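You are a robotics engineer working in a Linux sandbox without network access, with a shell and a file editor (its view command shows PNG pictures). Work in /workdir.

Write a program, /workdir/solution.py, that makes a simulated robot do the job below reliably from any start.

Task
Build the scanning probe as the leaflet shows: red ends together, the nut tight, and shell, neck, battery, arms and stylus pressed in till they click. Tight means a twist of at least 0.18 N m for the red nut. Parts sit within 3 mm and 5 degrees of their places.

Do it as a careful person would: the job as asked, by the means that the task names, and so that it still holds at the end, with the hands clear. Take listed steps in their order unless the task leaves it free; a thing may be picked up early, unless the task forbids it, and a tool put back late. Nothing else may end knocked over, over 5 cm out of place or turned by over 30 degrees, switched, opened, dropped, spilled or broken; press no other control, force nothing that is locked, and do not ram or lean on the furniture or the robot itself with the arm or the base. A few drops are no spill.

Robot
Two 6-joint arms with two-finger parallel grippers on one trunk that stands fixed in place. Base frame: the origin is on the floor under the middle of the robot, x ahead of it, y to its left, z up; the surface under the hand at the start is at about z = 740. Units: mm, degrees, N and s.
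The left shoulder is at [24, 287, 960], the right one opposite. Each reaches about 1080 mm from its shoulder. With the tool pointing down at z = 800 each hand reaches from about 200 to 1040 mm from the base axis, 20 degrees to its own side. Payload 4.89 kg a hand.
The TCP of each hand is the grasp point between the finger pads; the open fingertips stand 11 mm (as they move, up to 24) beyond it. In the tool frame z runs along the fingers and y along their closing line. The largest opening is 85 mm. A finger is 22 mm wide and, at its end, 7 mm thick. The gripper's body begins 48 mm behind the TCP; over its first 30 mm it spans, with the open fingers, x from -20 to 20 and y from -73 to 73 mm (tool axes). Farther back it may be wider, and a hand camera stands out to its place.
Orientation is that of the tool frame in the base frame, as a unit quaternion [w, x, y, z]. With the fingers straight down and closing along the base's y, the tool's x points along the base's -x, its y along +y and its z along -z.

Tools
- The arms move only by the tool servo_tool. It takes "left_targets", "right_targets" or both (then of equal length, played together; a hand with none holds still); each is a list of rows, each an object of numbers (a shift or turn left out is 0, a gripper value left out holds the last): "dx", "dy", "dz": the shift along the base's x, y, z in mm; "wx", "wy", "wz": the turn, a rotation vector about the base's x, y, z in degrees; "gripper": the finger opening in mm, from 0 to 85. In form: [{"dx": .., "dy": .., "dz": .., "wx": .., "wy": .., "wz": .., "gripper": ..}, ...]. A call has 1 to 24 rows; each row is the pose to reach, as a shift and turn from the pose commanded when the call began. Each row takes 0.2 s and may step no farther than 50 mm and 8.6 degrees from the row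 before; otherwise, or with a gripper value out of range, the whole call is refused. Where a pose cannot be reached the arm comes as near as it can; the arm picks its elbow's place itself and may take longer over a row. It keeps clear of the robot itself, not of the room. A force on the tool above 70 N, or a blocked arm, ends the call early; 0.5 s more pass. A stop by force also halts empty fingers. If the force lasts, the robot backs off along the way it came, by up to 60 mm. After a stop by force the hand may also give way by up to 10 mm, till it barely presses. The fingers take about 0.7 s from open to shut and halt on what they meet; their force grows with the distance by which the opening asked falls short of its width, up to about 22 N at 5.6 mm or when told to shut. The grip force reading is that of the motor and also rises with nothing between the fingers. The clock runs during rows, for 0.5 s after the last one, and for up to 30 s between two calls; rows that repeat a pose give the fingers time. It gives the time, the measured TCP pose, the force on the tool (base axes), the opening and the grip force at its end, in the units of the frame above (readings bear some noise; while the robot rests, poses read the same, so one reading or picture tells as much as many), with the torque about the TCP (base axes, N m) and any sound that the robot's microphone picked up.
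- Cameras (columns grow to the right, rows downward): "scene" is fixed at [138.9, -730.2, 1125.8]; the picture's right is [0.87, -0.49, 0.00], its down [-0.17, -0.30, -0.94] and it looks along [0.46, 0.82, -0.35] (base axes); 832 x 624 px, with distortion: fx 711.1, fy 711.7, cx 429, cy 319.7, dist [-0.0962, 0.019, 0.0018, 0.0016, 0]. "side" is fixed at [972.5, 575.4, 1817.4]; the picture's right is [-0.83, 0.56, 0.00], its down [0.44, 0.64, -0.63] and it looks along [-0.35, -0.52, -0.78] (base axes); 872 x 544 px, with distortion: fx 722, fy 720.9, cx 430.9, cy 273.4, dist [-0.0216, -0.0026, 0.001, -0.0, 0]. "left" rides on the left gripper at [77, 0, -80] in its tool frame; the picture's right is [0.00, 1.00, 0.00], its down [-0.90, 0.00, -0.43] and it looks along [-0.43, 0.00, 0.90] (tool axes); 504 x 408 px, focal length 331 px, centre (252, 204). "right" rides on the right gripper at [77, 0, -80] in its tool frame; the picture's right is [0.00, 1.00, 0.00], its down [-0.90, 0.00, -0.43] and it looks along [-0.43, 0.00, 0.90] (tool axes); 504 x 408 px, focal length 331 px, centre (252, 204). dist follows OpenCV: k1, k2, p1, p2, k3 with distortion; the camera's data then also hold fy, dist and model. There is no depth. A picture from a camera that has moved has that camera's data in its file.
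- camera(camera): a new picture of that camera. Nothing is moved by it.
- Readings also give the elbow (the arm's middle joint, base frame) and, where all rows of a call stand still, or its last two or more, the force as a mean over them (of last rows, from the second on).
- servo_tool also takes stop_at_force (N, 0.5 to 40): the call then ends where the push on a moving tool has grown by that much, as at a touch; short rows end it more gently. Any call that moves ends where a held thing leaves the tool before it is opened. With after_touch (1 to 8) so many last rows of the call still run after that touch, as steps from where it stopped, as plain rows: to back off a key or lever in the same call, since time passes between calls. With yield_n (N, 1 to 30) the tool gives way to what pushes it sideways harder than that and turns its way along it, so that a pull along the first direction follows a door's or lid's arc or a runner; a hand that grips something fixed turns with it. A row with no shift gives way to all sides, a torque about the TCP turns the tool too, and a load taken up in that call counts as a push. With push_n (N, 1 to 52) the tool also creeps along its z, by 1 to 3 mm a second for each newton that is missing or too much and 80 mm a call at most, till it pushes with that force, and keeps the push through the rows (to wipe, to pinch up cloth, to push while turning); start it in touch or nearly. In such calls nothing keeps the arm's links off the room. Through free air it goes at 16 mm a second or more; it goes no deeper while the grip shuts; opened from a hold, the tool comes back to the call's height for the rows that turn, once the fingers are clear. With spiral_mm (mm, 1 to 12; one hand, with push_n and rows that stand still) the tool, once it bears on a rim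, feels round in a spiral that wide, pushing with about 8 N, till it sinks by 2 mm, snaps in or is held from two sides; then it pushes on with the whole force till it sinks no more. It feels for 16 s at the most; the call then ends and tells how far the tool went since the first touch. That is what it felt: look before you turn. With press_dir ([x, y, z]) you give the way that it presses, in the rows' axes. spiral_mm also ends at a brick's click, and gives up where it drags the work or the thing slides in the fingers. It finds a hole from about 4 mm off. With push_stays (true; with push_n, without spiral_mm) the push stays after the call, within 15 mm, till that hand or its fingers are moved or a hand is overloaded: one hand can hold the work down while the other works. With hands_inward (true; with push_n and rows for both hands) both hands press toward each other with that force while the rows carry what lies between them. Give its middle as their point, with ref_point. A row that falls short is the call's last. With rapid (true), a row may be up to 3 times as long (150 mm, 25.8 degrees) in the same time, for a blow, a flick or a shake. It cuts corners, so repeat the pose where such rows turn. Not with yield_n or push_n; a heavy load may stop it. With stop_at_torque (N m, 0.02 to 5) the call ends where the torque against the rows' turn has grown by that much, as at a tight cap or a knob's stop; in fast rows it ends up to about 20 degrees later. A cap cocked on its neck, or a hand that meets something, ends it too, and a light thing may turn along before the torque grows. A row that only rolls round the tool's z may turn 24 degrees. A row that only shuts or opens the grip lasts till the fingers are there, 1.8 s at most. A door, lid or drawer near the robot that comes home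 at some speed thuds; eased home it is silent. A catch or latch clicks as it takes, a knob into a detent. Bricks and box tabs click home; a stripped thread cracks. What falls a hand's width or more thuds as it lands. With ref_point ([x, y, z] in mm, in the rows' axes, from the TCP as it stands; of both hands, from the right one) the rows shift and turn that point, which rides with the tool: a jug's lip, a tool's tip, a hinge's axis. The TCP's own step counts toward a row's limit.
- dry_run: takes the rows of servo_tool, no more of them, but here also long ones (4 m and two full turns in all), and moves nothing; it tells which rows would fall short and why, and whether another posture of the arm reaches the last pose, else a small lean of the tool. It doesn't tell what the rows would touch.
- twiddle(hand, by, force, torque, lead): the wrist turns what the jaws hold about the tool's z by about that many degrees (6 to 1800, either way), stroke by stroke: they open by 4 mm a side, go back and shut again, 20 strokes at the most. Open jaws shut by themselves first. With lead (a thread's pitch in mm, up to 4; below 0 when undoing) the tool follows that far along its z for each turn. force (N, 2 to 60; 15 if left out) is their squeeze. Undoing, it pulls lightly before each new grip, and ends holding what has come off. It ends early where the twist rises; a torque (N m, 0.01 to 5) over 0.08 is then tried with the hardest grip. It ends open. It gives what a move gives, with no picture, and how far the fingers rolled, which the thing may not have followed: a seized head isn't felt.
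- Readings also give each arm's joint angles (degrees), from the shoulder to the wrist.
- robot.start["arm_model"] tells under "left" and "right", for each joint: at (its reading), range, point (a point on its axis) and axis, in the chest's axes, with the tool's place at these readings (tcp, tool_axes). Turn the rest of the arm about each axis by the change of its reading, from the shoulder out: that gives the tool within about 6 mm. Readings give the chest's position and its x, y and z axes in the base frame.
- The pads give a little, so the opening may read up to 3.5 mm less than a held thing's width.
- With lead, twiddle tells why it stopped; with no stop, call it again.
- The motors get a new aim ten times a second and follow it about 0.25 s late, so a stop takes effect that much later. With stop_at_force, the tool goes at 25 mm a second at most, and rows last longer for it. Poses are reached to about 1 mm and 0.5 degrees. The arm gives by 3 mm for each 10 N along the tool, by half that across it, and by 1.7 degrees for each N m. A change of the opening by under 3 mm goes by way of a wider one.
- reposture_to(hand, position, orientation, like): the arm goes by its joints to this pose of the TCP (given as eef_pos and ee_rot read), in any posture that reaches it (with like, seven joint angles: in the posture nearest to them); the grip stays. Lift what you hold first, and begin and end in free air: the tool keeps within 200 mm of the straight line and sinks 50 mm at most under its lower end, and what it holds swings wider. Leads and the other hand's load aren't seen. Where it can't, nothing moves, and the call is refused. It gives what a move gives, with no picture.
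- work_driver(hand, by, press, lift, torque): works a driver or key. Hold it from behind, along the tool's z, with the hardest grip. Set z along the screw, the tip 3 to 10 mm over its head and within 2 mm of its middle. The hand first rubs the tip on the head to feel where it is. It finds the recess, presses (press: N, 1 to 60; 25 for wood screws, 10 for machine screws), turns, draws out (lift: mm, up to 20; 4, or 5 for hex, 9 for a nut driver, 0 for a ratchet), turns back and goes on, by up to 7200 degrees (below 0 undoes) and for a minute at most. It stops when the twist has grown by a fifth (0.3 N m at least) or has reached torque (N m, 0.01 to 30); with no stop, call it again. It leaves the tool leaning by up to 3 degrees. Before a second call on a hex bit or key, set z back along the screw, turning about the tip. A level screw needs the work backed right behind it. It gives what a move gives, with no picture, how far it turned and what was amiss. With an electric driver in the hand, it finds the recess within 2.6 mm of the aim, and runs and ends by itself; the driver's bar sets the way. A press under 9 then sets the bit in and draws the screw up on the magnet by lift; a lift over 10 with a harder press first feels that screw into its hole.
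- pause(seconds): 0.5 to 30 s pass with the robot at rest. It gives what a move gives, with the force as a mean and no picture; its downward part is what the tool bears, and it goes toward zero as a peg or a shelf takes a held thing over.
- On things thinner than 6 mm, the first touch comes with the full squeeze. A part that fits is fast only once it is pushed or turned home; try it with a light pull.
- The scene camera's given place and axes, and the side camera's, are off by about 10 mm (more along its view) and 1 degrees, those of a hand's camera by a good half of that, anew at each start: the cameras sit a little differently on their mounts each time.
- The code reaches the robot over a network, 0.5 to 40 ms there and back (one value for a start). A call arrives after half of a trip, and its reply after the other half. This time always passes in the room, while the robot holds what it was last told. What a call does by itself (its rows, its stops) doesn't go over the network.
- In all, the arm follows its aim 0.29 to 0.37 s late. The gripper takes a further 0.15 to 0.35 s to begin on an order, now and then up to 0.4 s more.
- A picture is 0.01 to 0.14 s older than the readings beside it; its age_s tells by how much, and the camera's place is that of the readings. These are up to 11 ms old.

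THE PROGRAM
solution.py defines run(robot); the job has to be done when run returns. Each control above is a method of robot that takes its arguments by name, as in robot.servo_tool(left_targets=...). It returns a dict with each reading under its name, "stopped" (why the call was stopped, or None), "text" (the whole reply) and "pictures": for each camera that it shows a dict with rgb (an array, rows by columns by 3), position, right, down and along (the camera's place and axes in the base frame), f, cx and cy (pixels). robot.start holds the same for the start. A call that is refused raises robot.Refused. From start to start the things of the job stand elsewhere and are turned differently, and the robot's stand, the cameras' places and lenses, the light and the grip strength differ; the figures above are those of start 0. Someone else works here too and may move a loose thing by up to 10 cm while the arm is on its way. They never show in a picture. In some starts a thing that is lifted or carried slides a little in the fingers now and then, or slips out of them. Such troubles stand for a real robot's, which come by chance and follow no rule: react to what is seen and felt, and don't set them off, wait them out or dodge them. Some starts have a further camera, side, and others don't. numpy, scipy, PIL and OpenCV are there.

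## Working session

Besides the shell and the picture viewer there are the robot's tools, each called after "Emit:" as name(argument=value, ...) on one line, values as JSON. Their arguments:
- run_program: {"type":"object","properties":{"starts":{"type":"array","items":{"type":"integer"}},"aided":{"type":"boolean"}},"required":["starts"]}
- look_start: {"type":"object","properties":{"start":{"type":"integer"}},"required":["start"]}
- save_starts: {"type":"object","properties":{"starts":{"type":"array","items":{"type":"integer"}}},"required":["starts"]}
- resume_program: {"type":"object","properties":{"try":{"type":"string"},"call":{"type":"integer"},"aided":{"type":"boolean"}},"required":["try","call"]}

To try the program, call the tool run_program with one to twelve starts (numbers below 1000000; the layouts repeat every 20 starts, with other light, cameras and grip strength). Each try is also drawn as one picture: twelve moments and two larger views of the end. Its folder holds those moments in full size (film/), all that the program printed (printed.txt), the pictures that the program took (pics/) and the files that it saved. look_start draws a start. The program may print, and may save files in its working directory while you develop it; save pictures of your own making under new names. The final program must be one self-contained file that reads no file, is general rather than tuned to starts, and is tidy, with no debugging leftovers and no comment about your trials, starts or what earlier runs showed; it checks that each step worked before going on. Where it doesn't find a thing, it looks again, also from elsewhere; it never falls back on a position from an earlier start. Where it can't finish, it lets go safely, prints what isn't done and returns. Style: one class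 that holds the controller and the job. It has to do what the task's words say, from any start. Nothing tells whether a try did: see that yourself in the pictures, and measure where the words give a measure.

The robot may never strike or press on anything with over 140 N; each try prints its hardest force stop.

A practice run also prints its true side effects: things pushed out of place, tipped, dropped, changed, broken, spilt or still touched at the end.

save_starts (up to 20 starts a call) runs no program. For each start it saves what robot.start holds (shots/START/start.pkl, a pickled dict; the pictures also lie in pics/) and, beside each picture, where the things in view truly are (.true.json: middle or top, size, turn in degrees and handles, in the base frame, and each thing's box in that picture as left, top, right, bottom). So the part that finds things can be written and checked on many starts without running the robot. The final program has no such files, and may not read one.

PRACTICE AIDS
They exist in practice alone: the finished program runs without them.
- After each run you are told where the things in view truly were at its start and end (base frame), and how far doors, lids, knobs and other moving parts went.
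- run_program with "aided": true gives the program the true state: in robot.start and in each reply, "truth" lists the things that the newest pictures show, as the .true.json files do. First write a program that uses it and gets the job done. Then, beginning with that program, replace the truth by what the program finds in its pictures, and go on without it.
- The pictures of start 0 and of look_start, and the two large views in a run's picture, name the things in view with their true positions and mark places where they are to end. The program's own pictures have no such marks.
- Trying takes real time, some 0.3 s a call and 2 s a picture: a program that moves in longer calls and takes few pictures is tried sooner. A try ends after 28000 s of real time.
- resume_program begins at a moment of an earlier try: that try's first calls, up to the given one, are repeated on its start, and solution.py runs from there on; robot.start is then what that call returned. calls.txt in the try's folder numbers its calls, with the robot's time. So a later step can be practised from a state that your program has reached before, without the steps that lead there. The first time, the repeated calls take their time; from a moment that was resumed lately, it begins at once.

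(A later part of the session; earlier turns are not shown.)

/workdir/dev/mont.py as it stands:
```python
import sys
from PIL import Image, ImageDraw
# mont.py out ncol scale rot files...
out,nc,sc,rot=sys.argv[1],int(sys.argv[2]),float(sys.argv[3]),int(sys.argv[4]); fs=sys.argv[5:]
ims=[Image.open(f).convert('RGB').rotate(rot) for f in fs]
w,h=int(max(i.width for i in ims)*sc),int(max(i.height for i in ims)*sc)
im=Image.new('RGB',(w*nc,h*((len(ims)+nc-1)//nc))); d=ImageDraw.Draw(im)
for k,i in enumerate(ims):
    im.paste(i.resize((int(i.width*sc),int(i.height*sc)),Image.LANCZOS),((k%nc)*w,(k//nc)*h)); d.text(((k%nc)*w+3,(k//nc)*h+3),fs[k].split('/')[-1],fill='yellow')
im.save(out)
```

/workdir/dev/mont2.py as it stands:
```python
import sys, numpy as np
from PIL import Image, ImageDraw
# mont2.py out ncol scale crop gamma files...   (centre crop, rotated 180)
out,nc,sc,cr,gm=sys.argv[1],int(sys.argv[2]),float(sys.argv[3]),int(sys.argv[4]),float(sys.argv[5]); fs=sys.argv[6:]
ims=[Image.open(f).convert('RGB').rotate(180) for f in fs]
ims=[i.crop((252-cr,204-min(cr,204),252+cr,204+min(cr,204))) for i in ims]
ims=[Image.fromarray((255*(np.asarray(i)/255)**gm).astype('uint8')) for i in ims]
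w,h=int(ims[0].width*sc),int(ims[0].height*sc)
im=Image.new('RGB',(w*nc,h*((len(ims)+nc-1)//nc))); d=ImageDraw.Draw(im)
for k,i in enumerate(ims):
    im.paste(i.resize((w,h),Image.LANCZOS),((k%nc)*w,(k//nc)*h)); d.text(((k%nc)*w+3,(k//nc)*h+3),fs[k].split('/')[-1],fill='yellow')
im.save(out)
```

View /tmp/m.png

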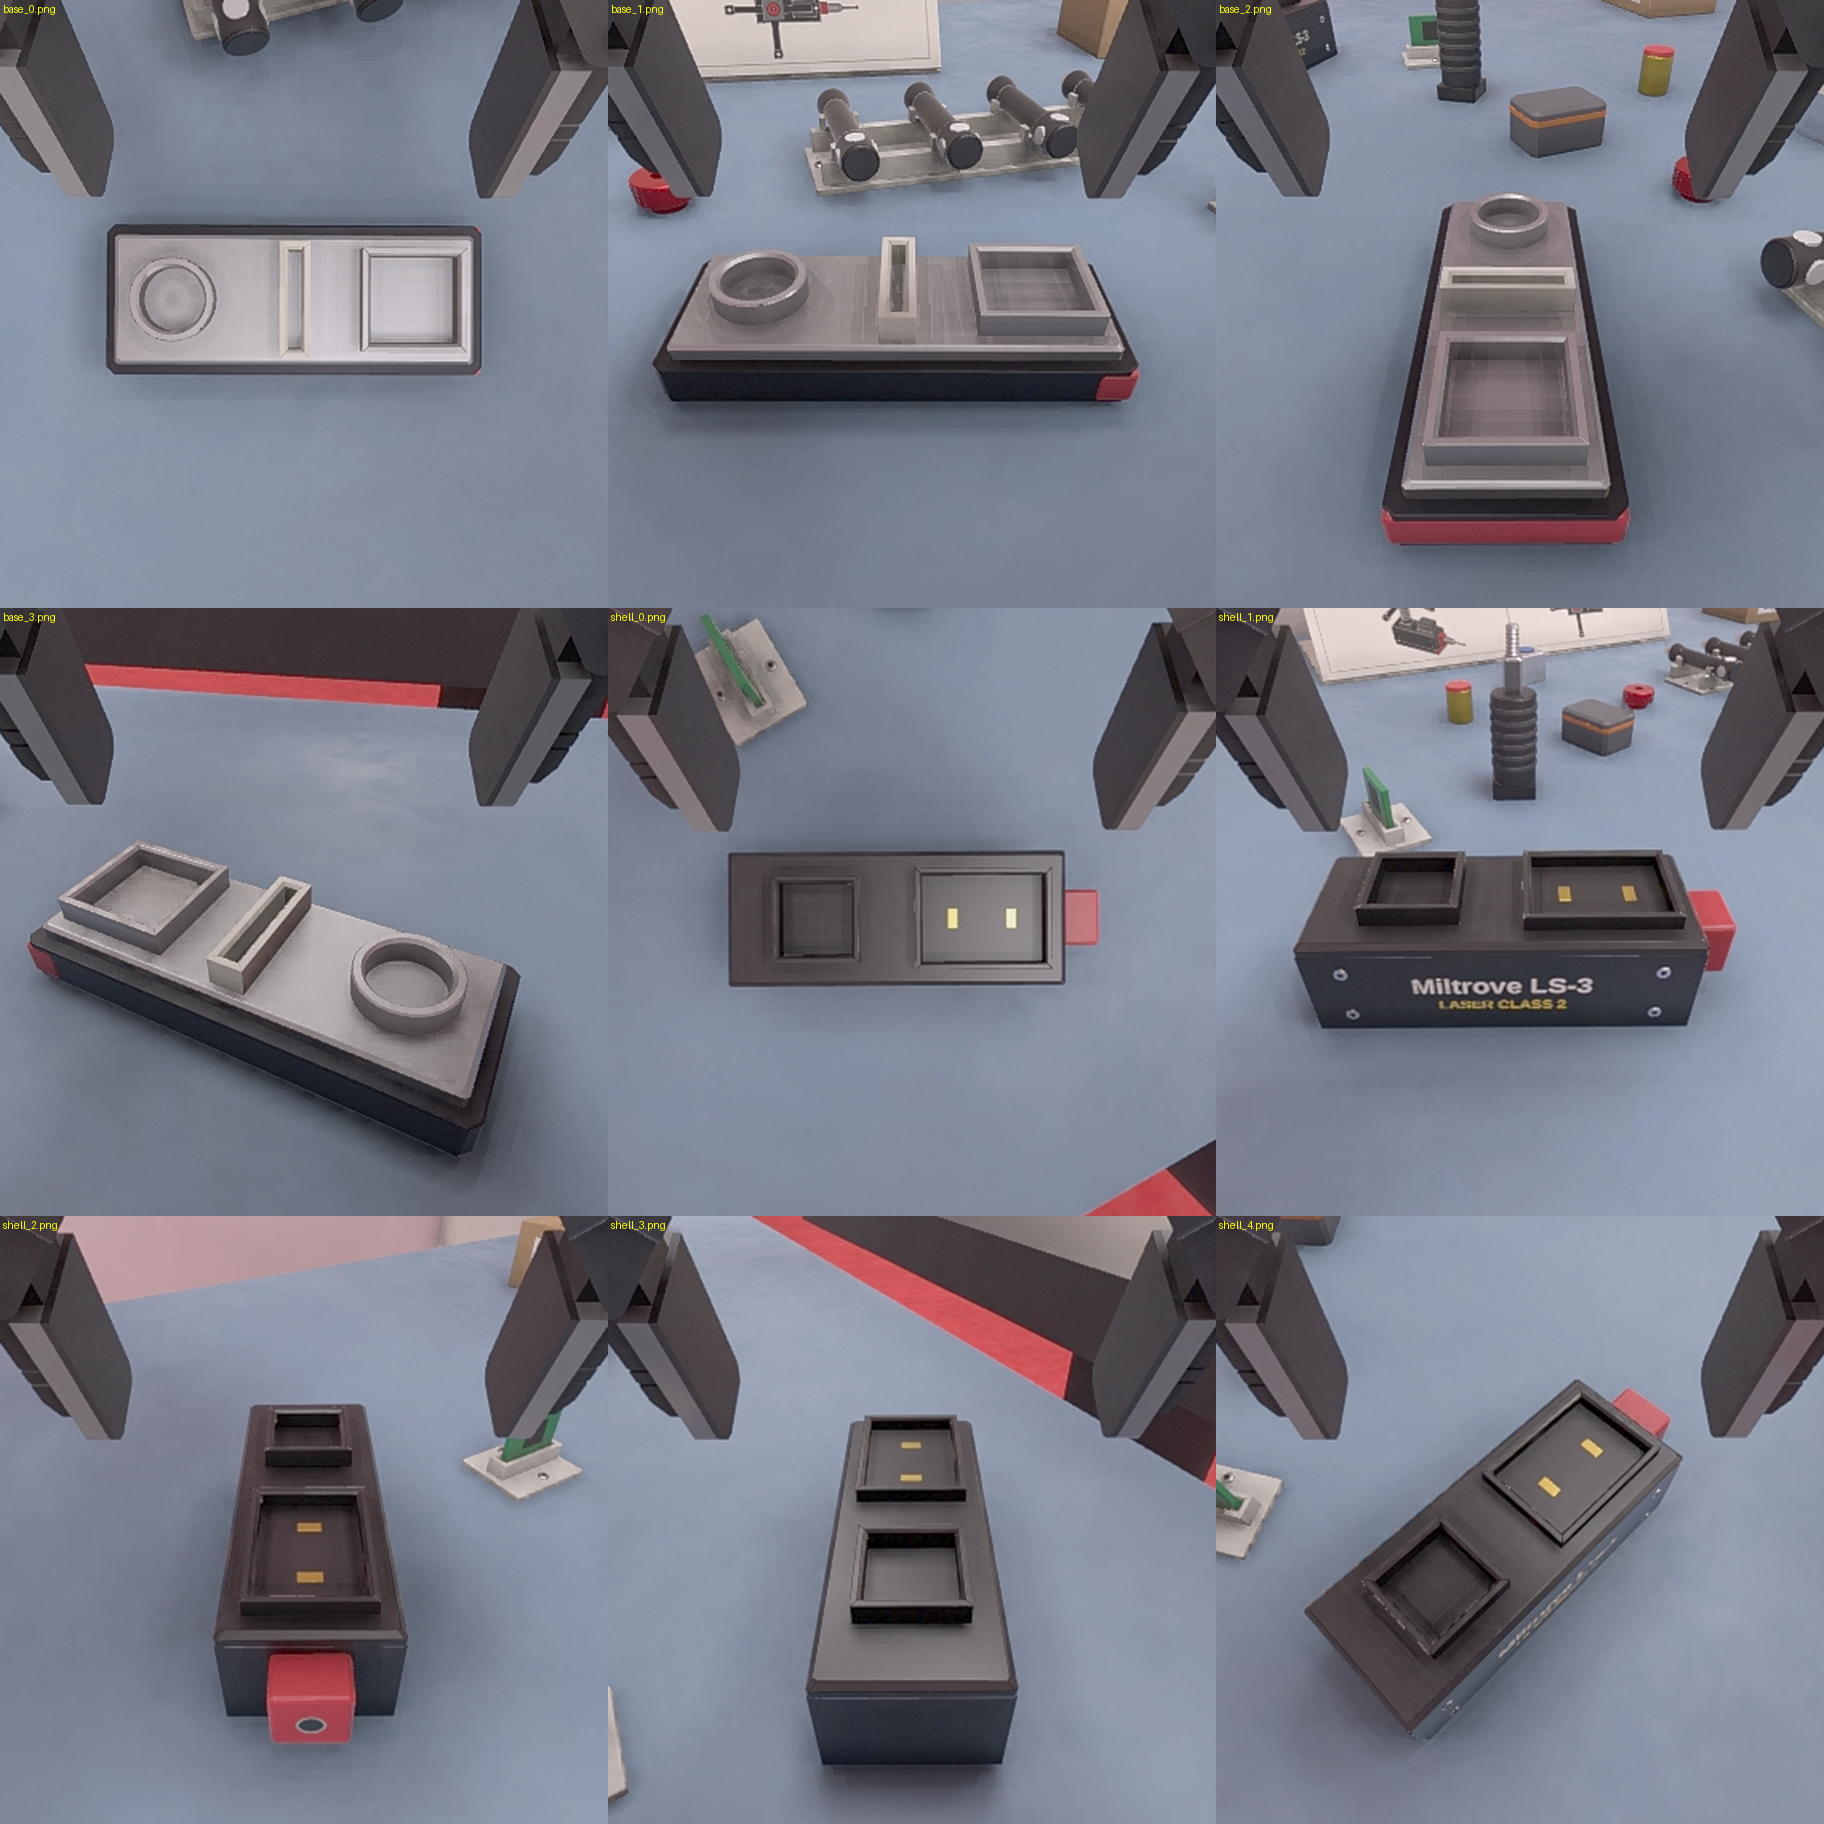

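View /tmp/m2.png

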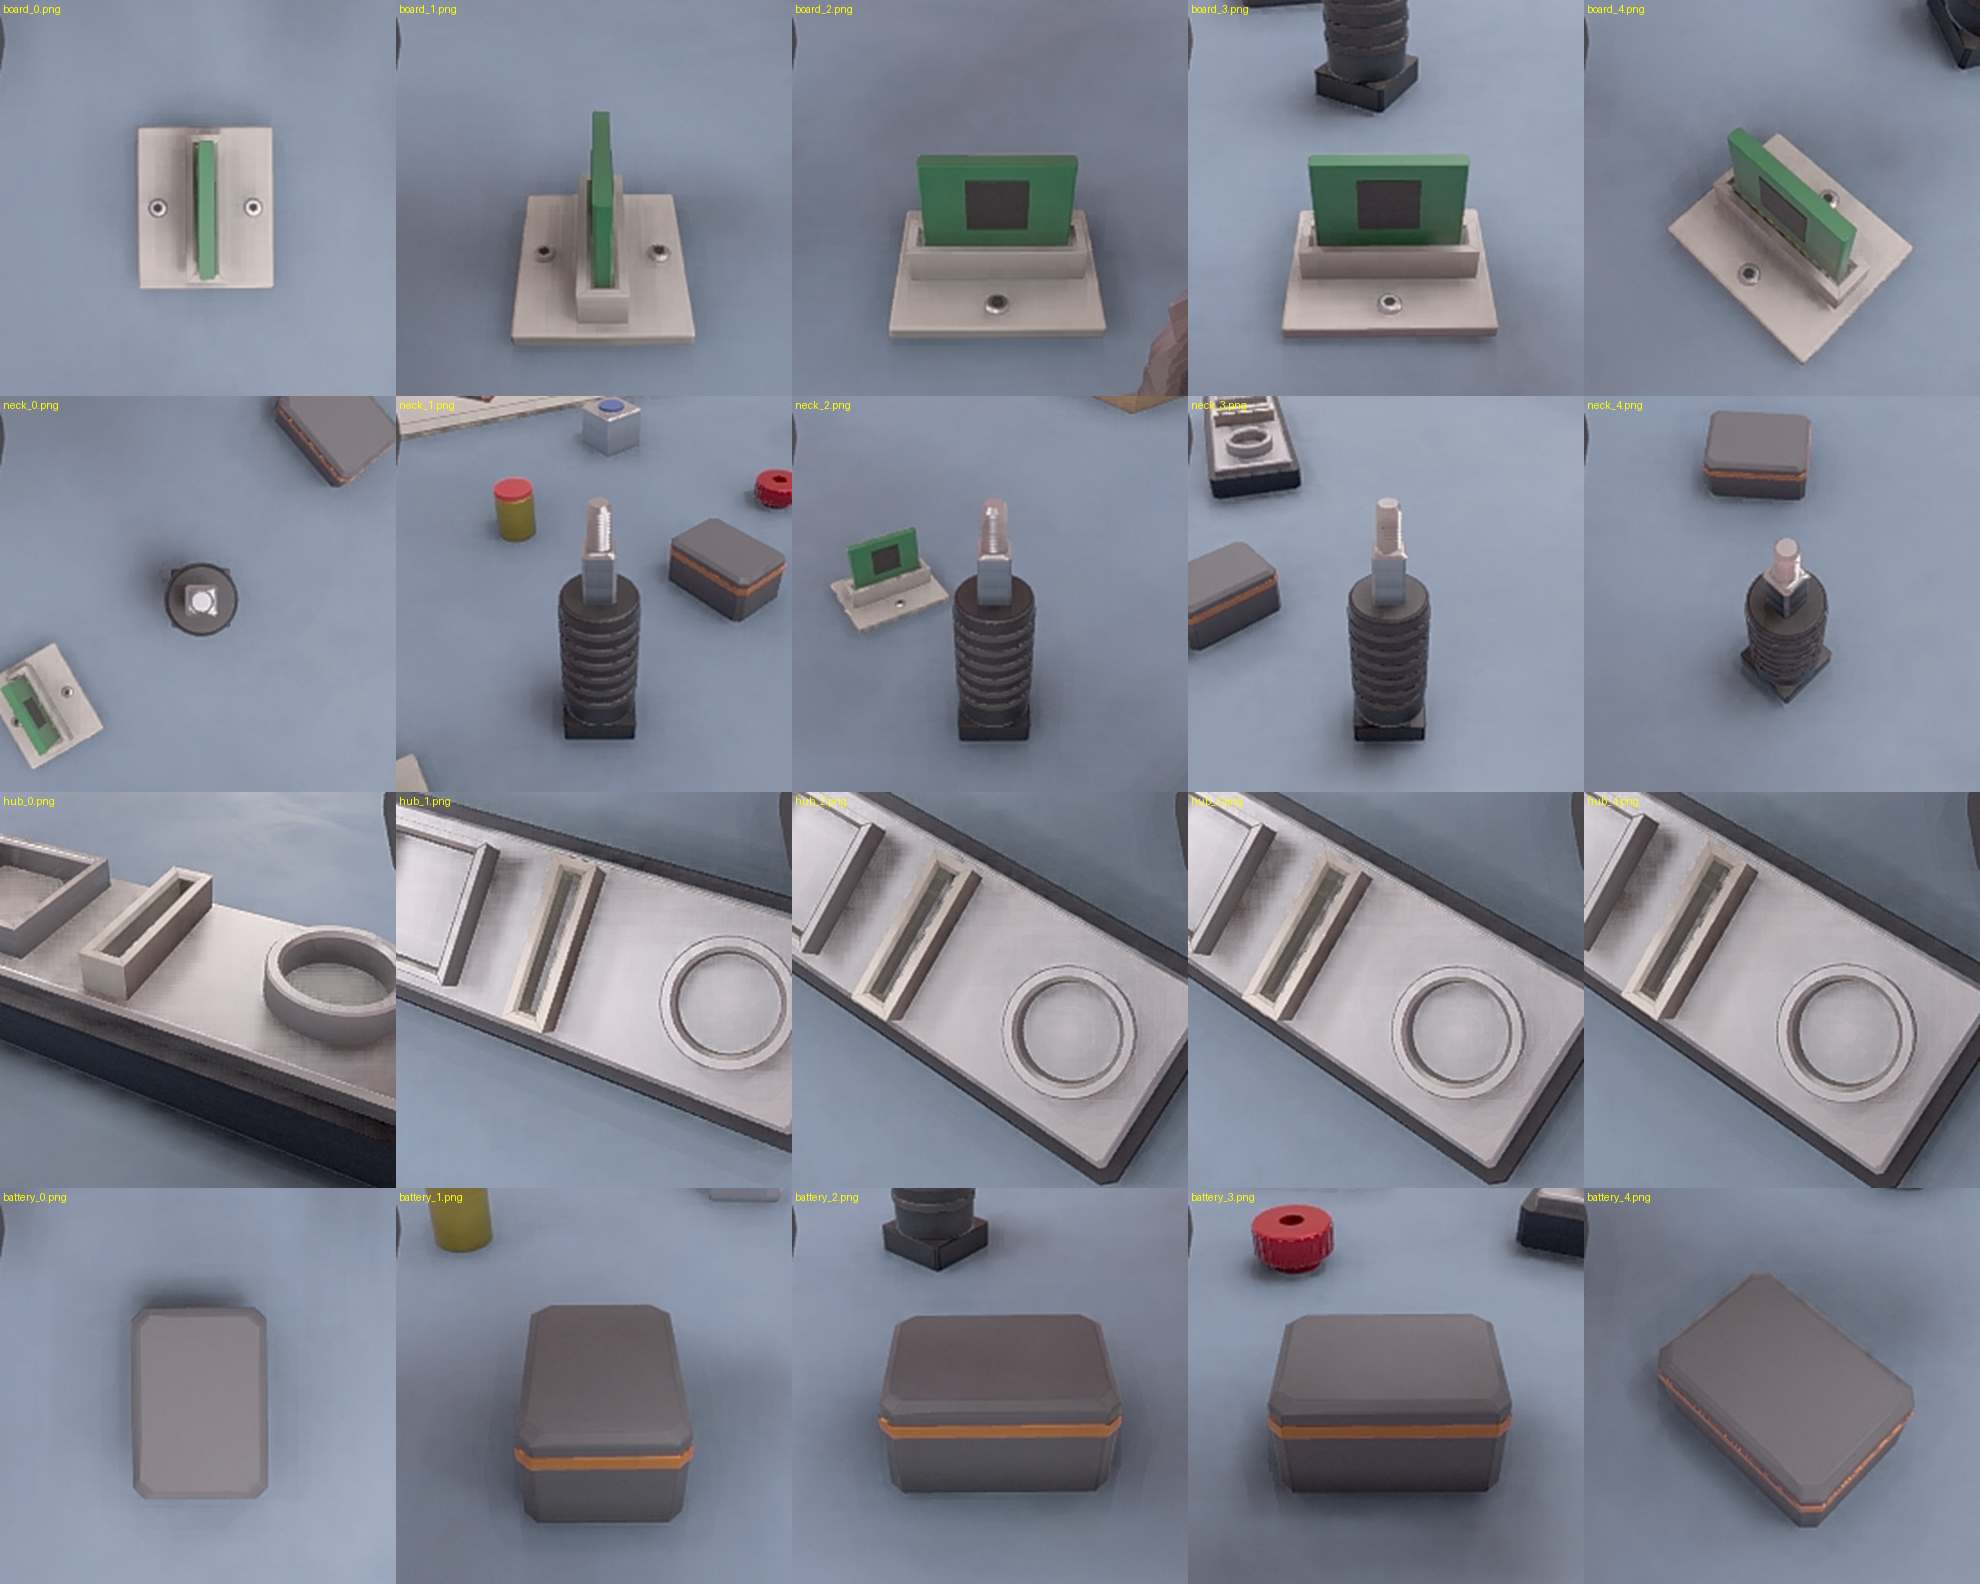

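```bash
cd /workdir/runs/003_start0; cat printed.txt; python3 -c "
import pickle
for n in ('base_2','base_3','base_4','hub_0','hub_1','arm_4'):
    P,l=pickle.load(open(n+'.pkl','rb')); print(n, P['position'], l['stopped'], [ (k,v) for k,v in l.items() if k.startswith('right') or k not in ('text',) and not k.startswith(('left','chest'))]); print(l['text'][-300:])
"; python3 ../../dev/mont2.py /tmp/m2.png 5 1.8 100 0.6 laser_?.png nut_?.png cam_?.png
```

```text
base_2 [ 480.7 -265.6  863. ] None [('stopped', None), ('time', 182.9), ('right_eef_pos', [508.2, -165.8, 822.6]), ('right_ee_rot', [0.171, -0.593, 0.776, 0.131]), ('right_ft_force', [-0.1, -0.1, 0.0]), ('right_mean force', [0.35, 0.19, -0.21]), ('right_ft_torque', [-0.03, -0.01, -0.02]), ('right_width', 85.3), ('right_gripper_force', 0.0), ('right_joint angles', [2.9, 17.7, 0.0, 131.5, 157.5, 66.4, -70.2]), ('right_elbow', [189.9, -408.2, 1365.5]), ("right joints allow a turn about the tool's z of", [240.0, -100.0])]
width: 85.3
right_gripper_force: 0.0
right_joint angles: [2.9, 17.7, 0.0, 131.5, 157.5, 66.4, -70.2]
right_elbow: [189.9, -408.2, 1365.5]
right joints allow a turn about the tool's z of: [240.0, -100.0]
chest position: [0.2, 0.2, 960.1]
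chest axes: [[1.0, 0.0, 0.0], [0.0, 1.0, 0.0], [0.0, 0.0, 1.0]]
base_3 [ 614.4 -116.4  862.8] None [('stopped', None), ('time', 189.5), ('right_eef_pos', [513.7, -138.2, 822.6]), ('right_ee_rot', [0.027, 0.972, 0.1, -0.213]), ('right_ft_force', [0.0, 0.1, 0.2]), ('right_mean force', [0.39, -0.1, -0.53]), ('right_ft_torque', [0.01, -0.02, -0.02]), ('right_width', 85.3), ('right_gripper_force', 0.1), ('right_joint angles', [16.6, 30.7, 0.0, 97.3, 103.2, 88.5, -175.4]), ('right_elbow', [267.5, -351.4, 1325.9]), ("right joints allow a turn about the tool's z of", [350.0, 0.0])]
t_width: 85.3
right_gripper_force: 0.1
right_joint angles: [16.6, 30.7, 0.0, 97.3, 103.2, 88.5, -175.4]
right_elbow: [267.5, -351.4, 1325.9]
right joints allow a turn about the tool's z of: [350.0, 0.0]
chest position: [0.2, 0.2, 960.1]
chest axes: [[1.0, 0.0, 0.0], [0.0, 1.0, 0.0], [0.0, 0.0, 1.0]]
base_4 [ 614.8 -115.7  866.2] None [('stopped', None), ('time', 193.1), ('right_eef_pos', [514.1, -137.9, 825.8]), ('right_ee_rot', [0.027, 0.971, 0.1, -0.214]), ('right_ft_force', [0.4, -0.4, 0.0]), ('right_mean force', [0.34, 0.44, -0.49]), ('right_ft_torque', [0.0, 0.02, -0.05]), ('right_width', 85.3), ('right_gripper_force', 0.1), ('right_joint angles', [16.6, 30.5, 0.0, 97.0, 102.7, 88.5, -175.4]), ('right_elbow', [262.7, -349.2, 1327.5]), ("right joints allow a turn about the tool's z of", [350.0, 0.0])]
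t_width: 85.3
right_gripper_force: 0.1
right_joint angles: [16.6, 30.5, 0.0, 97.0, 102.7, 88.5, -175.4]
right_elbow: [262.7, -349.2, 1327.5]
right joints allow a turn about the tool's z of: [350.0, 0.0]
chest position: [0.2, 0.2, 960.1]
chest axes: [[1.0, 0.0, 0.0], [0.0, 1.0, 0.0], [0.0, 0.0, 1.0]]
hub_0 [ 614.3 -117.2  836.3] None [('stopped', None), ('time', 196.9), ('right_eef_pos', [513.5, -139.3, 796.1]), ('right_ee_rot', [0.03, 0.971, 0.099, -0.216]), ('right_ft_force', [-0.4, 0.2, 0.8]), ('right_mean force', [0.55, 0.12, -0.73]), ('right_ft_torque', [0.05, -0.02, 0.03]), ('right_width', 85.3), ('right_gripper_force', 0.0), ('right_joint angles', [16.6, 33.1, 0.0, 98.1, 106.0, 88.8, -175.3]), ('right_elbow', [279.5, -350.0, 1314.9]), ("right joints allow a turn about the tool's z of", [350.0, 0.0])]
t_width: 85.3
right_gripper_force: 0.0
right_joint angles: [16.6, 33.1, 0.0, 98.1, 106.0, 88.8, -175.3]
right_elbow: [279.5, -350.0, 1314.9]
right joints allow a turn about the tool's z of: [350.0, 0.0]
chest position: [0.2, 0.2, 960.1]
chest axes: [[1.0, 0.0, 0.0], [0.0, 1.0, 0.0], [0.0, 0.0, 1.0]]
hub_1 [ 522.9 -101.9  892.5] None [('stopped', None), ('time', 202.1), ('right_eef_pos', [486.9, -134.2, 792.6]), ('right_ee_rot', [0.134, 0.967, 0.062, 0.207]), ('right_ft_force', [-0.3, 0.3, -0.3]), ('right_mean force', [0.49, 0.37, 0.0]), ('right_ft_torque', [-0.02, 0.02, -0.01]), ('right_width', 85.3), ('right_gripper_force', 0.1), ('right_joint angles', [29.9, 27.7, 0.0, 128.3, 171.7, 114.3, -160.8]), ('right_elbow', [229.7, -314.3, 1333.8]), ("right joints allow a turn about the tool's z of", [330.0, -10.0])]
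dth: 85.3
right_gripper_force: 0.1
right_joint angles: [29.9, 27.7, 0.0, 128.3, 171.7, 114.3, -160.8]
right_elbow: [229.7, -314.3, 1333.8]
right joints allow a turn about the tool's z of: [330.0, -10.0]
chest position: [0.2, 0.2, 960.1]
chest axes: [[1.0, 0.0, 0.0], [0.0, 1.0, 0.0], [0.0, 0.0, 1.0]]
arm_4 [ 647.2 -160.1  885. ] None [('stopped', None), ('time', 269.2), ('right_eef_pos', [585.7, -113.5, 804.9]), ('right_ee_rot', [-0.465, -0.509, 0.706, 0.159]), ('right_ft_force', [-0.8, -0.2, 0.3]), ('right_mean force', [-0.01, -0.04, -0.84]), ('right_ft_torque', [-0.04, 0.04, -0.01]), ('right_width', 85.4), ('right_gripper_force', 0.0), ('right_joint angles', [17.4, 63.5, 0.0, 46.4, 51.0, 89.7, -54.4]), ('right_elbow', [419.2, -299.5, 1149.3]), ("right joints allow a turn about the tool's z of", [230.0, -120.0])]
_width: 85.4
right_gripper_force: 0.0
right_joint angles: [17.4, 63.5, 0.0, 46.4, 51.0, 89.7, -54.4]
right_elbow: [419.2, -299.5, 1149.3]
right joints allow a turn about the tool's z of: [230.0, -120.0]
chest position: [0.2, 0.2, 960.1]
chest axes: [[1.0, 0.0, 0.0], [0.0, 1.0, 0.0], [0.0, 0.0, 1.0]]
```

View /tmp/m2.png

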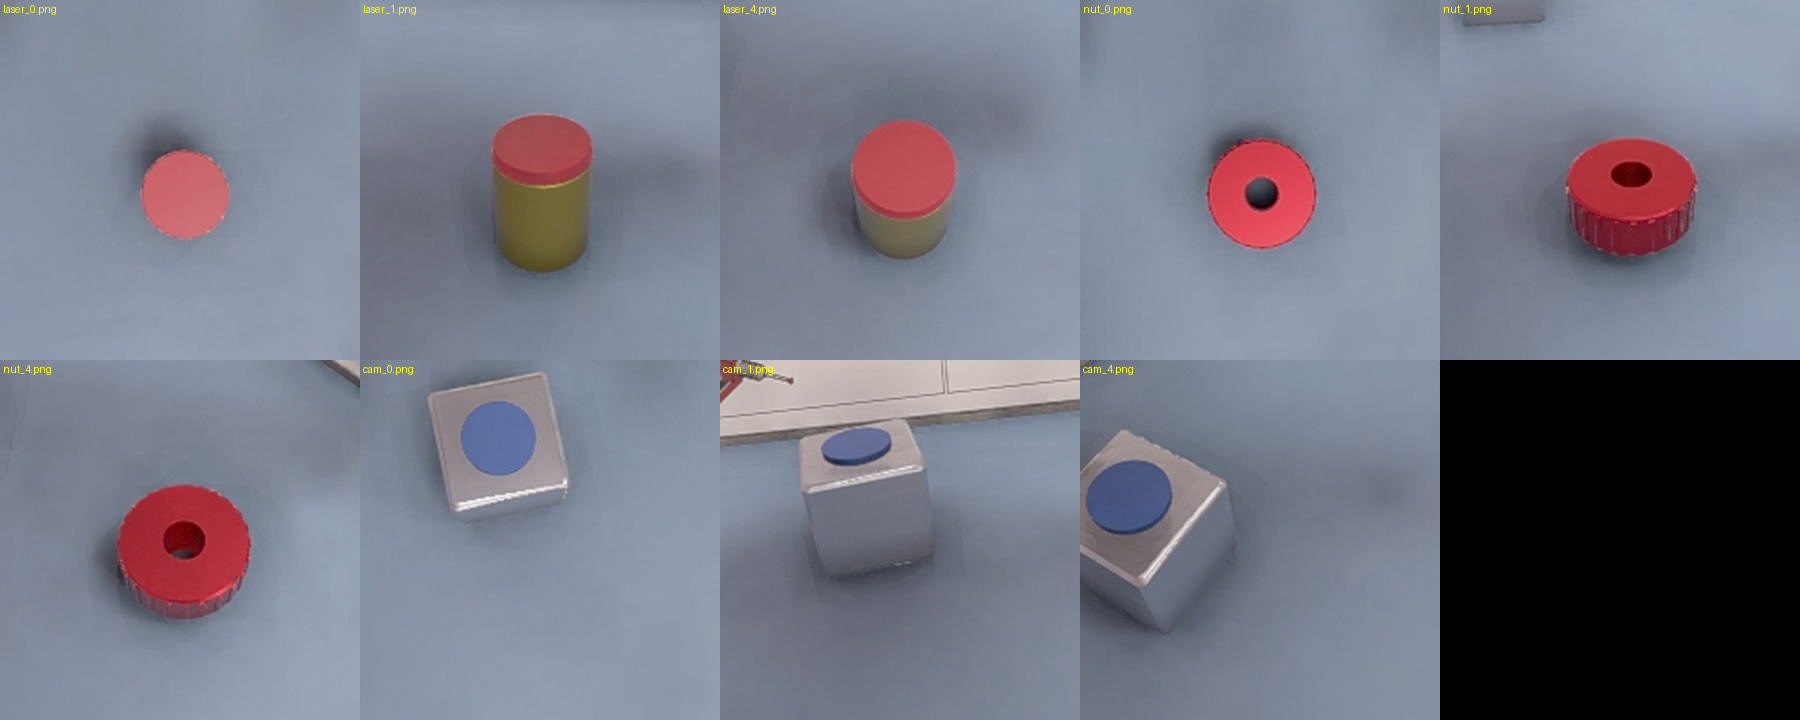

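```bash
cd /workdir/runs/003_start0; python3 -c "
import pickle
for n in ('nut_0','nut_1','nut_4','cam_0','cam_1','cam_4'):
    P,l=pickle.load(open(n+'.pkl','rb')); print(n, P['position'], l['stopped'], [ (k,v) for k,v in l.items() if k in ('left_eef_pos','left_ee_rot','left_joint angles','right_eef_pos','time')])
"; cd /workdir; python3 -c "
import pickle,numpy as np
for i in (0,1,7):
    s=pickle.load(open(f'shots/{i}/start.pkl','rb'))
    from scipy.spatial.transform import Rotation as Rot
    for h in ('left','right'):
        q=s[h+'_ee_rot']; R=Rot.from_quat([q[1],q[2],q[3],q[0]]).as_matrix(); P=s['pictures'][h]
        print(i,h,np.round(R.T@(P['position']-s[h+'_eef_pos']),2), np.round(R.T@P['right'],4),np.round(R.T@P['along'],4), s['arm_model'][h]['range'], np.round(np.array(s['arm_model'][h]['tcp'])+s['chest position']-s[h+'_eef_pos'],1))
"
```

```text
nut_0 [631.9 -67.3 894.1] None [('time', 136.3), ('left_eef_pos', [668.0, -66.7, 788.1]), ('left_ee_rot', [-0.218, 0.001, 0.976, 0.0]), ('left_joint angles', [25.5, 63.7, 0.0, 41.4, 82.0, 79.5, 23.2]), ('right_eef_pos', [600.1, -449.9, 1050.2])]
nut_1 [541.  -65.1 825.9] None [('time', 141.6), ('left_eef_pos', [644.7, -64.9, 785.5]), ('left_ee_rot', [0.217, 0.001, 0.976, 0.001]), ('left_joint angles', [33.9, 46.4, 0.0, 90.2, 157.9, 103.7, 31.2]), ('right_eef_pos', [600.1, -449.9, 1050.2])]
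nut_4 [596.2 -30.1 855.8] None [('time', 146.8), ('left_eef_pos', [651.3, -84.4, 775.0]), ('left_ee_rot', [0.0, 0.383, 0.924, -0.002]), ('left_joint angles', [30.5, 51.4, 0.0, 70.6, 122.1, 89.7, -14.5]), ('right_eef_pos', [600.1, -450.0, 1050.1])]
cam_0 [710.  -23.2 901.1] None [('time', 152.0), ('left_eef_pos', [755.6, -30.4, 799.1]), ('left_ee_rot', [-0.171, 0.046, 0.984, -0.011]), ('left_joint angles', [21.4, 71.2, 0.0, 24.4, 77.3, 82.5, 14.9]), ('right_eef_pos', [600.1, -449.9, 1050.2])]
cam_1 [619.5 -34.9 825.4] None [('time', 157.4), ('left_eef_pos', [726.7, -34.3, 793.9]), ('left_ee_rot', [0.259, 0.036, 0.964, 0.057]), ('left_joint angles', [30.5, 51.3, 0.0, 81.3, 156.9, 109.6, 22.0]), ('right_eef_pos', [600.1, -449.9, 1050.1])]
cam_4 [681.   10.7 860.6] None [('time', 162.7), ('left_eef_pos', [739.1, -49.8, 787.2]), ('left_ee_rot', [0.054, 0.418, 0.907, 0.006]), ('left_joint angles', [25.5, 54.6, 0.0, 64.3, 125.0, 90.7, -24.0]), ('right_eef_pos', [600.1, -449.9, 1050.1])]
0 left [ 77.5  -0.6 -80.7] [-1.9e-03  1.0e+00  5.0e-04] [-0.4296 -0.0013  0.903 ] [[-170.0, 170.0], [-95.0, 112.0], [0.0, 0.0], [2.0, 164.0], [-66.0, 273.0], [-170.0, 170.0], [-175.0, 175.0]] [0.  0.3 0.1]
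0 right [ 77.    0.2 -80.4] [-1.8e-03  1.0e+00  1.0e-04] [-4.294e-01 -8.000e-04  9.031e-01] [[-170.0, 170.0], [-95.0, 112.0], [0.0, 0.0], [2.0, 164.0], [-66.0, 273.0], [-170.0, 170.0], [-175.0, 175.0]] [0.5 0.4 0.2]
1 left [ 77.3   0.7 -80.8] [-1.1e-03  1.0e+00 -2.0e-04] [-4.311e-01 -3.000e-04  9.023e-01] [[-170.0, 170.0], [-95.0, 112.0], [0.0, 0.0], [2.0, 164.0], [-66.0, 273.0], [-170.0, 170.0], [-175.0, 175.0]] [-0.4  0.3 -0.1]
1 right [ 76.6   0.4 -80.5] [-1.1e-03  1.0e+00 -5.0e-04] [-4.310e-01 -1.000e-04  9.023e-01] [[-170.0, 170.0], [-95.0, 112.0], [0.0, 0.0], [2.0, 164.0], [-66.0, 273.0], [-170.0, 170.0], [-175.0, 175.0]] [-0.1  0.2  0.1]
7 left [ 77.3  -0.4 -80.7] [ 0.e+00  1.e+00 -2.e-04] [-4.299e-01  2.000e-04  9.029e-01] [[-170.0, 170.0], [-95.0, 112.0], [0.0, 0.0], [2.0, 164.0], [-66.0, 273.0], [-170.0, 170.0], [-175.0, 175.0]] [-0.3  0.2 -0.2]
7 right [ 77.4   -0.15 -80.2 ] [ 2.e-03  1.e+00 -7.e-04] [-0.4292  0.0015  0.9032] [[-170.0, 170.0], [-95.0, 112.0], [0.0, 0.0], [2.0, 164.0], [-66.0, 273.0], [-170.0, 170.0], [-175.0, 175.0]] [-0.2  0.1 -0.1]
```

```bash
cd /workdir
cat > dev/exlib.py <<'E'
import numpy as np, time, pickle
from scipy.spatial.transform import Rotation as Rot
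from PIL import Image
np.set_printoptions(precision=2,suppress=True,linewidth=200)
DOWN=np.diag([-1.,1,-1])
def turn(v): return Rot.from_rotvec(np.array(v,float),degrees=True).as_matrix()
def vec(R): return Rot.from_matrix(R).as_rotvec(degrees=True)
def Rz(a): return turn([0,0,a])
def Ry(a): return turn([0,a,0])
def Rx(a): return turn([a,0,0])
def frame(yaw,pitch=0): return Rz(yaw)@Ry(pitch)@DOWN
CAMP=np.array([77.2,0,-80.5]); CAMA=np.array([-0.43,0,0.9028])
J=[0,1,3,4,5,6]
class X:
    def __init__(s,robot):
        s.r=robot; s.last=robot.start; s.n=0
        s.model=robot.start.get('arm_model') or pickle.load(open('/workdir/shots/0/start.pkl','rb'))['arm_model']
    def pose(s,h):
        q=s.last[h+'_ee_rot']; return np.array(s.last[h+'_eef_pos'],float),Rot.from_quat([q[1],q[2],q[3],q[0]]).as_matrix()
    def split(s,R):
        z=R[:,2]; ax=np.cross([0,0,-1.],z); n=np.linalg.norm(ax)
        lean=ax/max(n,1e-9)*np.degrees(np.arctan2(n,-z[2]))
        M=turn(-lean)@R@DOWN
        return lean,np.degrees(np.arctan2(M[1,0],M[0,0]))
    def unwrap(s,h,p,yaw):
        sg=1 if h=='left' else -1
        d=np.array(p[:2])-[60,420*sg]
        mid=np.degrees(np.arctan2(d[1],d[0]))+sg*np.degrees(np.arcsin(min(1,127/np.linalg.norm(d))))
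        return mid+(yaw-mid+180)%360-180
    def call(s,h,path,p0,R0,g=None,**kw):
        rows=[]
        for p,R in path:
            v=p-p0; u=vec(R@R0.T)
            row={a:float(b) for a,b in zip(('dx','dy','dz','wx','wy','wz'),(*v,*u))}
            if g is not None: row['gripper']=float(g)
            rows.append(row)
        s.last=s.r.servo_tool(**{h+'_targets':rows},**kw); s.note(); return s.last
    def note(s):
        known=('time','left_','right_','chest','left joints','right joints')
        ex=[l for l in s.last['text'].split('\n') if not l.startswith(known)]
        if ex: print('   NOTE',s.last.get('time'),ex)
    def go(s,h,p=None,R=None,g=None,step=45,astep=8,hold=0,**kw):
        p0,R0=s.pose(h)
        p=p0 if p is None else np.array(p,float); R=R0 if R is None else R
        l0,y0=s.split(R0); l1,y1=s.split(R); q=s.last[h+'_joint angles']
        yq=(q[6]-q[0])*(1 if h=='left' else -1); y0=yq+(y0-yq+180)%360-180; y1=s.unwrap(h,p,y1)
        n=max(1,int(np.ceil(max(np.linalg.norm(p-p0)/step,(np.linalg.norm(l1-l0)+abs(y1-y0))/astep))))
        path=[(p0+(p-p0)*t,turn(l0+(l1-l0)*t)@Rz(y0+(y1-y0)*t)@DOWN) for t in np.arange(1,n+1)/n]+[(p,R)]*hold
        while path:
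            part,path=path[:20],path[20:]
            s.call(h,part,p0,R0,g,**kw); p0,R0=part[-1]
            if s.last['stopped']: return s.last
        e=np.linalg.norm(s.pose(h)[0]-p)
        if e>5 and not kw: print('   SHORT',h,p,s.pose(h)[0],s.last[h+'_joint angles'])
        return s.last
    def rel(s,h,d=(0,0,0),w=(0,0,0),n=1,g=None,hold=0,**kw):
        return s.call(h,[(np.array(d,float)*i/n,turn(np.array(w,float)*i/n)) for i in list(range(1,n+1))+[n]*hold],np.zeros(3),np.eye(3),g,**kw)
    def fine(s,h,p,R,g=None):
        s.go(h,p,R,g,hold=1)
        for i in range(2):
            p0,R0=s.pose(h)
            if np.linalg.norm(p-p0)<0.25 and np.linalg.norm(vec(R@R0.T))<0.2: break
            s.go(h,p,R,hold=1)
    def over(s,h,p,R,z=900,g=None):
        q=s.pose(h)[0]
        if q[2]<z-1: s.go(h,[q[0],q[1],z])
        s.go(h,[p[0],p[1],max(z,p[2])],R,g)
        s.go(h,p,R,hold=2)
    def pic(s,h,name):
        r=s.r.camera(camera=h); P=r['pictures'][h]
        Image.fromarray(P['rgb']).save(name+'.png')
        pickle.dump((P,{k:v for k,v in s.last.items() if k!='pictures'}),open(name+'.pkl','wb')); return P
    def look(s,h,target,R,dist,name,g=None,z=900):
        c=np.array(target,float)-dist*(R@CAMA)
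        s.over(h,c-R@CAMP,R,z,g=g); return s.pic(h,name)
    def st(s,h,tag=''):
        l=s.last; print(tag,'t',l['time'],'p',l[h+'_eef_pos'],'w',vec(s.pose(h)[1]@DOWN),'F',l[h+'_ft_force'],l.get(h+'_mean force'),'T',l[h+'_ft_torque'],'open',l[h+'_width'],l[h+'_gripper_force'],l['stopped'] or '')
E
cat dev/exlib.py > solution.py; cat >> solution.py <<'E'
def run(robot):
    x=X(robot)
    x.go('left',[550,450,1050],DOWN)
    h='right'
    def seq(name,c,views):
        for k,(yaw,pitch,d) in enumerate(views): x.look(h,c,frame(yaw,pitch),d,f'{name}_{k}')
    seq('hub',[435,-341,751],[(-9,25.4,150),(-9,-30,135),(81,-30,135),(40,0,135),(-99,-30,135),(171,0,135)])
    seq('stylus',[534,-336,764],[(90,25.4,150),(90,-30,135),(0,-25,135),(-90,-30,135),(160,-20,135)])
    seq('arm',[652,-306,763],[(90,25.4,150),(90,-35,135),(0,-25,135),(160,-20,135),(45,-25,135)])
    seq('rack',[652,-230,763],[(0,25.4,220),(90,0,250)])
    seq('cam',[753,-20,755],[(7,25.4,150),(7,-25,130),(97,-25,130),(50,0,130)])
    seq('base',[513,-147,760],[(-15,25.4,170),(-15,-35,160),(75,-35,160),(165,-20,160),(-105,-20,170),(30,0,160)])
    x.go(h,[513,-147,900],DOWN)
    for d in ([10,0,0],[-10,0,0],[0.5,0,0],[0.5,0,0],[0.5,0,0],[-0.5,0,0],[-0.5,0,0],[-0.5,0,0],[0,0.5,0],[0,0.5,0],[0,-0.5,0],[0,-0.5,0],[0,0,-40],[0,0,0],[0,0,0],[0,0,0.5],[0,0,0.5],[0,0,-0.5]):
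        x.rel(h,d); x.st(h,str(d)); P=robot.camera(camera=h)['pictures'][h]; print('     ',P['position']-x.pose(h)[0],np.array(P['along'])*100,np.array(P['right'])*100)
    print(robot.dry_run(right_targets=[dict(dx=300),dict(dx=600)]))
E
```

```text
(no output)
```

Emit:
run_program(starts=[0])

```text
start 0: the program ran to its end; ended at 213 s after 154 calls; force stops 0; side effects: none; picture: runs/004_start0/film.png
truly, at the start (base frame, mm): scanner base middle [513.0, -147.0, 755.0], turned -105.0 degrees; laser module middle [684.0, 84.0, 755.0], turned 137.0 degrees; camera module middle [753.0, -20.0, 755.0], turned -173.0 degrees; circuit board middle [540.0, 202.0, 759.0], turned -90.0 degrees; target hub middle [435.0, -341.0, 751.0], turned 171.0 degrees; scanner shell middle [400.0, 189.0, 765.0], turned -120.0 degrees; scanner neck middle [547.0, 110.0, 790.0], turned 60.0 degrees; grey battery middle [585.0, 15.0, 753.0], turned 10.0 degrees; red nut middle [633.0, -66.0, 748.0], turned -150.0 degrees; probe stylus middle [534.0, -336.0, 764.0], turned -90.0 degrees; target arm middle [652.0, -155.0, 763.0], turned -90.0 degrees; target arm middle [652.0, -205.0, 763.0], turned -90.0 degrees; target arm middle [652.0, -256.0, 763.0], turned -90.0 degrees; target arm middle [652.0, -306.0, 763.0], turned -90.0 degrees; module carton middle [850.0, -470.0, 770.0], turned -95.0 degrees; scanner leaflet middle [916.0, -57.0, 873.0], turned -95.0 degrees
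truly, at the end (base frame, mm): scanner base middle [513.0, -147.0, 755.0], turned -105.0 degrees; laser module middle [684.0, 84.0, 755.0], turned 137.0 degrees; camera module middle [753.0, -20.0, 755.0], turned -173.0 degrees; circuit board middle [540.0, 202.0, 759.0], turned -90.0 degrees; target hub middle [435.0, -341.0, 751.0], turned 171.0 degrees; scanner shell middle [400.0, 189.0, 765.0], turned -120.0 degrees; scanner neck middle [547.0, 110.0, 790.0], turned 60.0 degrees; grey battery middle [585.0, 15.0, 753.0], turned 10.0 degrees; red nut middle [633.0, -66.0, 748.0], turned -150.0 degrees; probe stylus middle [534.0, -336.0, 764.0], turned -90.0 degrees; target arm middle [652.0, -155.0, 763.0], turned -90.0 degrees; target arm middle [652.0, -205.0, 763.0], turned -90.0 degrees; target arm middle [652.0, -256.0, 763.0], turned -90.0 degrees; target arm middle [652.0, -306.0, 763.0], turned -90.0 degrees; battery carton middle [830.0, 380.0, 770.0], turned -84.0 degrees; scanner leaflet middle [916.0, -57.0, 873.0], turned -95.0 degrees
0.0 
      [-77.2   0.8  80.6] [ 42.66  -0.37 -90.45] [  0.36 100.    -0.23]
[0, 0.5, 0] t 204.7 p [512.6, -146.9, 900.2] w [-0.11  0.23 -0.23] F [0.0, 0.7, 0.8] None T [0.02, -0.03, 0.03] open 85.3 0.0 
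      [-77.    0.7  80.6] [ 42.65  -0.36 -90.45] [  0.36 100.    -0.22]
[0, 0.5, 0] t 205.6 p [513.1, -145.9, 900.2] w [-0.11  0.23 -0.11] F [0.4, -0.9, 0.3] None T [0.02, 0.04, -0.05] open 85.3 0.0 
      [-76.8   0.5  80.6] [ 42.67  -0.35 -90.44] [  0.34 100.    -0.24]
[0, -0.5, 0] t 206.5 p [513.1, -145.9, 900.2] w [-0.11  0.23 -0.11] F [1.1, -0.5, -0.5] None T [0.03, -0.03, -0.04] open 85.3 0.0 
      [-76.8   0.4  80.6] [ 42.67  -0.35 -90.44] [  0.34 100.    -0.23]
[0, -0.5, 0] t 207.4 p [512.8, -146.8, 900.0] w [-0.11  0.23 -0.23] F [0.2, -0.7, -0.2] None T [-0.01, 0.01, 0.02] open 85.3 0.1 
      [-77.2   0.5  80.7] [ 42.68  -0.33 -90.44] [  0.34 100.    -0.21]
[0, 0, -40] t 208.3 p [512.6, -145.8, 861.0] w [-0.11  0.23 -0.23] F [-0.3, -0.8, 0.4] None T [0.0, -0.01, 0.0] open 85.3 0.1 
      [-77.    0.5  80.5] [ 42.64  -0.4  -90.45] [  0.38 100.    -0.25]
[0, 0, 0] t 209.2 p [512.5, -146.0, 860.5] w [-0.11  0.23 -0.11] F [0.0, 0.4, 0.2] [-0.08, 0.22, 0.21] T [-0.01, 0.0, 0.01] open 85.3 0.0 
      [-77.    0.4  80.5] [ 42.67  -0.33 -90.44] [  0.34 100.    -0.21]
[0, 0, 0] t 210.1 p [512.5, -146.0, 860.5] w [-0.11  0.23 -0.11] F [0.3, -0.5, 0.1] [-0.19, 0.07, 0.05] T [-0.02, -0.01, 0.01] open 85.3 0.0 
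      [-77.    0.4  80.6] [ 42.68  -0.34 -90.44] [  0.34 100.    -0.21]
[0, 0, 0.5] t 210.9 p [512.5, -146.0, 860.5] w [-0.11  0.23 -0.11] F [0.2, -0.4, -0.6] None T [0.01, 0.02, 0.0] open 85.3 0.0 
      [-77.    0.4  80.6] [ 42.68  -0.34 -90.44] [  0.34 100.    -0.21]
[0, 0, 0.5] t 211.8 p [512.5, -146.0, 861.5] w [-0.11  0.23 -0.23] F [-0.6, 0.7, 0.0] None T [0.02, -0.01, 0.01] open 85.3 0.1 
      [-77.    0.4  80.7] [ 42.66  -0.34 -90.44] [  0.36 100.    -0.21]
[0, 0, -0.5] t 212.7 p [512.5, -145.9, 860.6] w [-0.11  0.23 -0.11] F [-0.3, -0.1, -0.3] None T [-0.02, -0.01, 0.01] open 85.3 0.1 
      [-76.9   0.4  80.5] [ 42.67  -0.35 -90.44] [  0.36 100.    -0.21]
{'stopped': None, 'text': 'right hand would fall short: row 2 (row 2: joint 3 at its end (1 is at the shoulder); short by 179.0 mm and 0.0 degrees; no clear posture reaches the last pose from here)', 'right hand would fall short': 'row 2 (row 2: joint 3 at its end (1 is at the shoulder); short by 179.0 mm and 0.0 degrees; no clear posture reaches the last pose from here)', 'pictures': {}}
```

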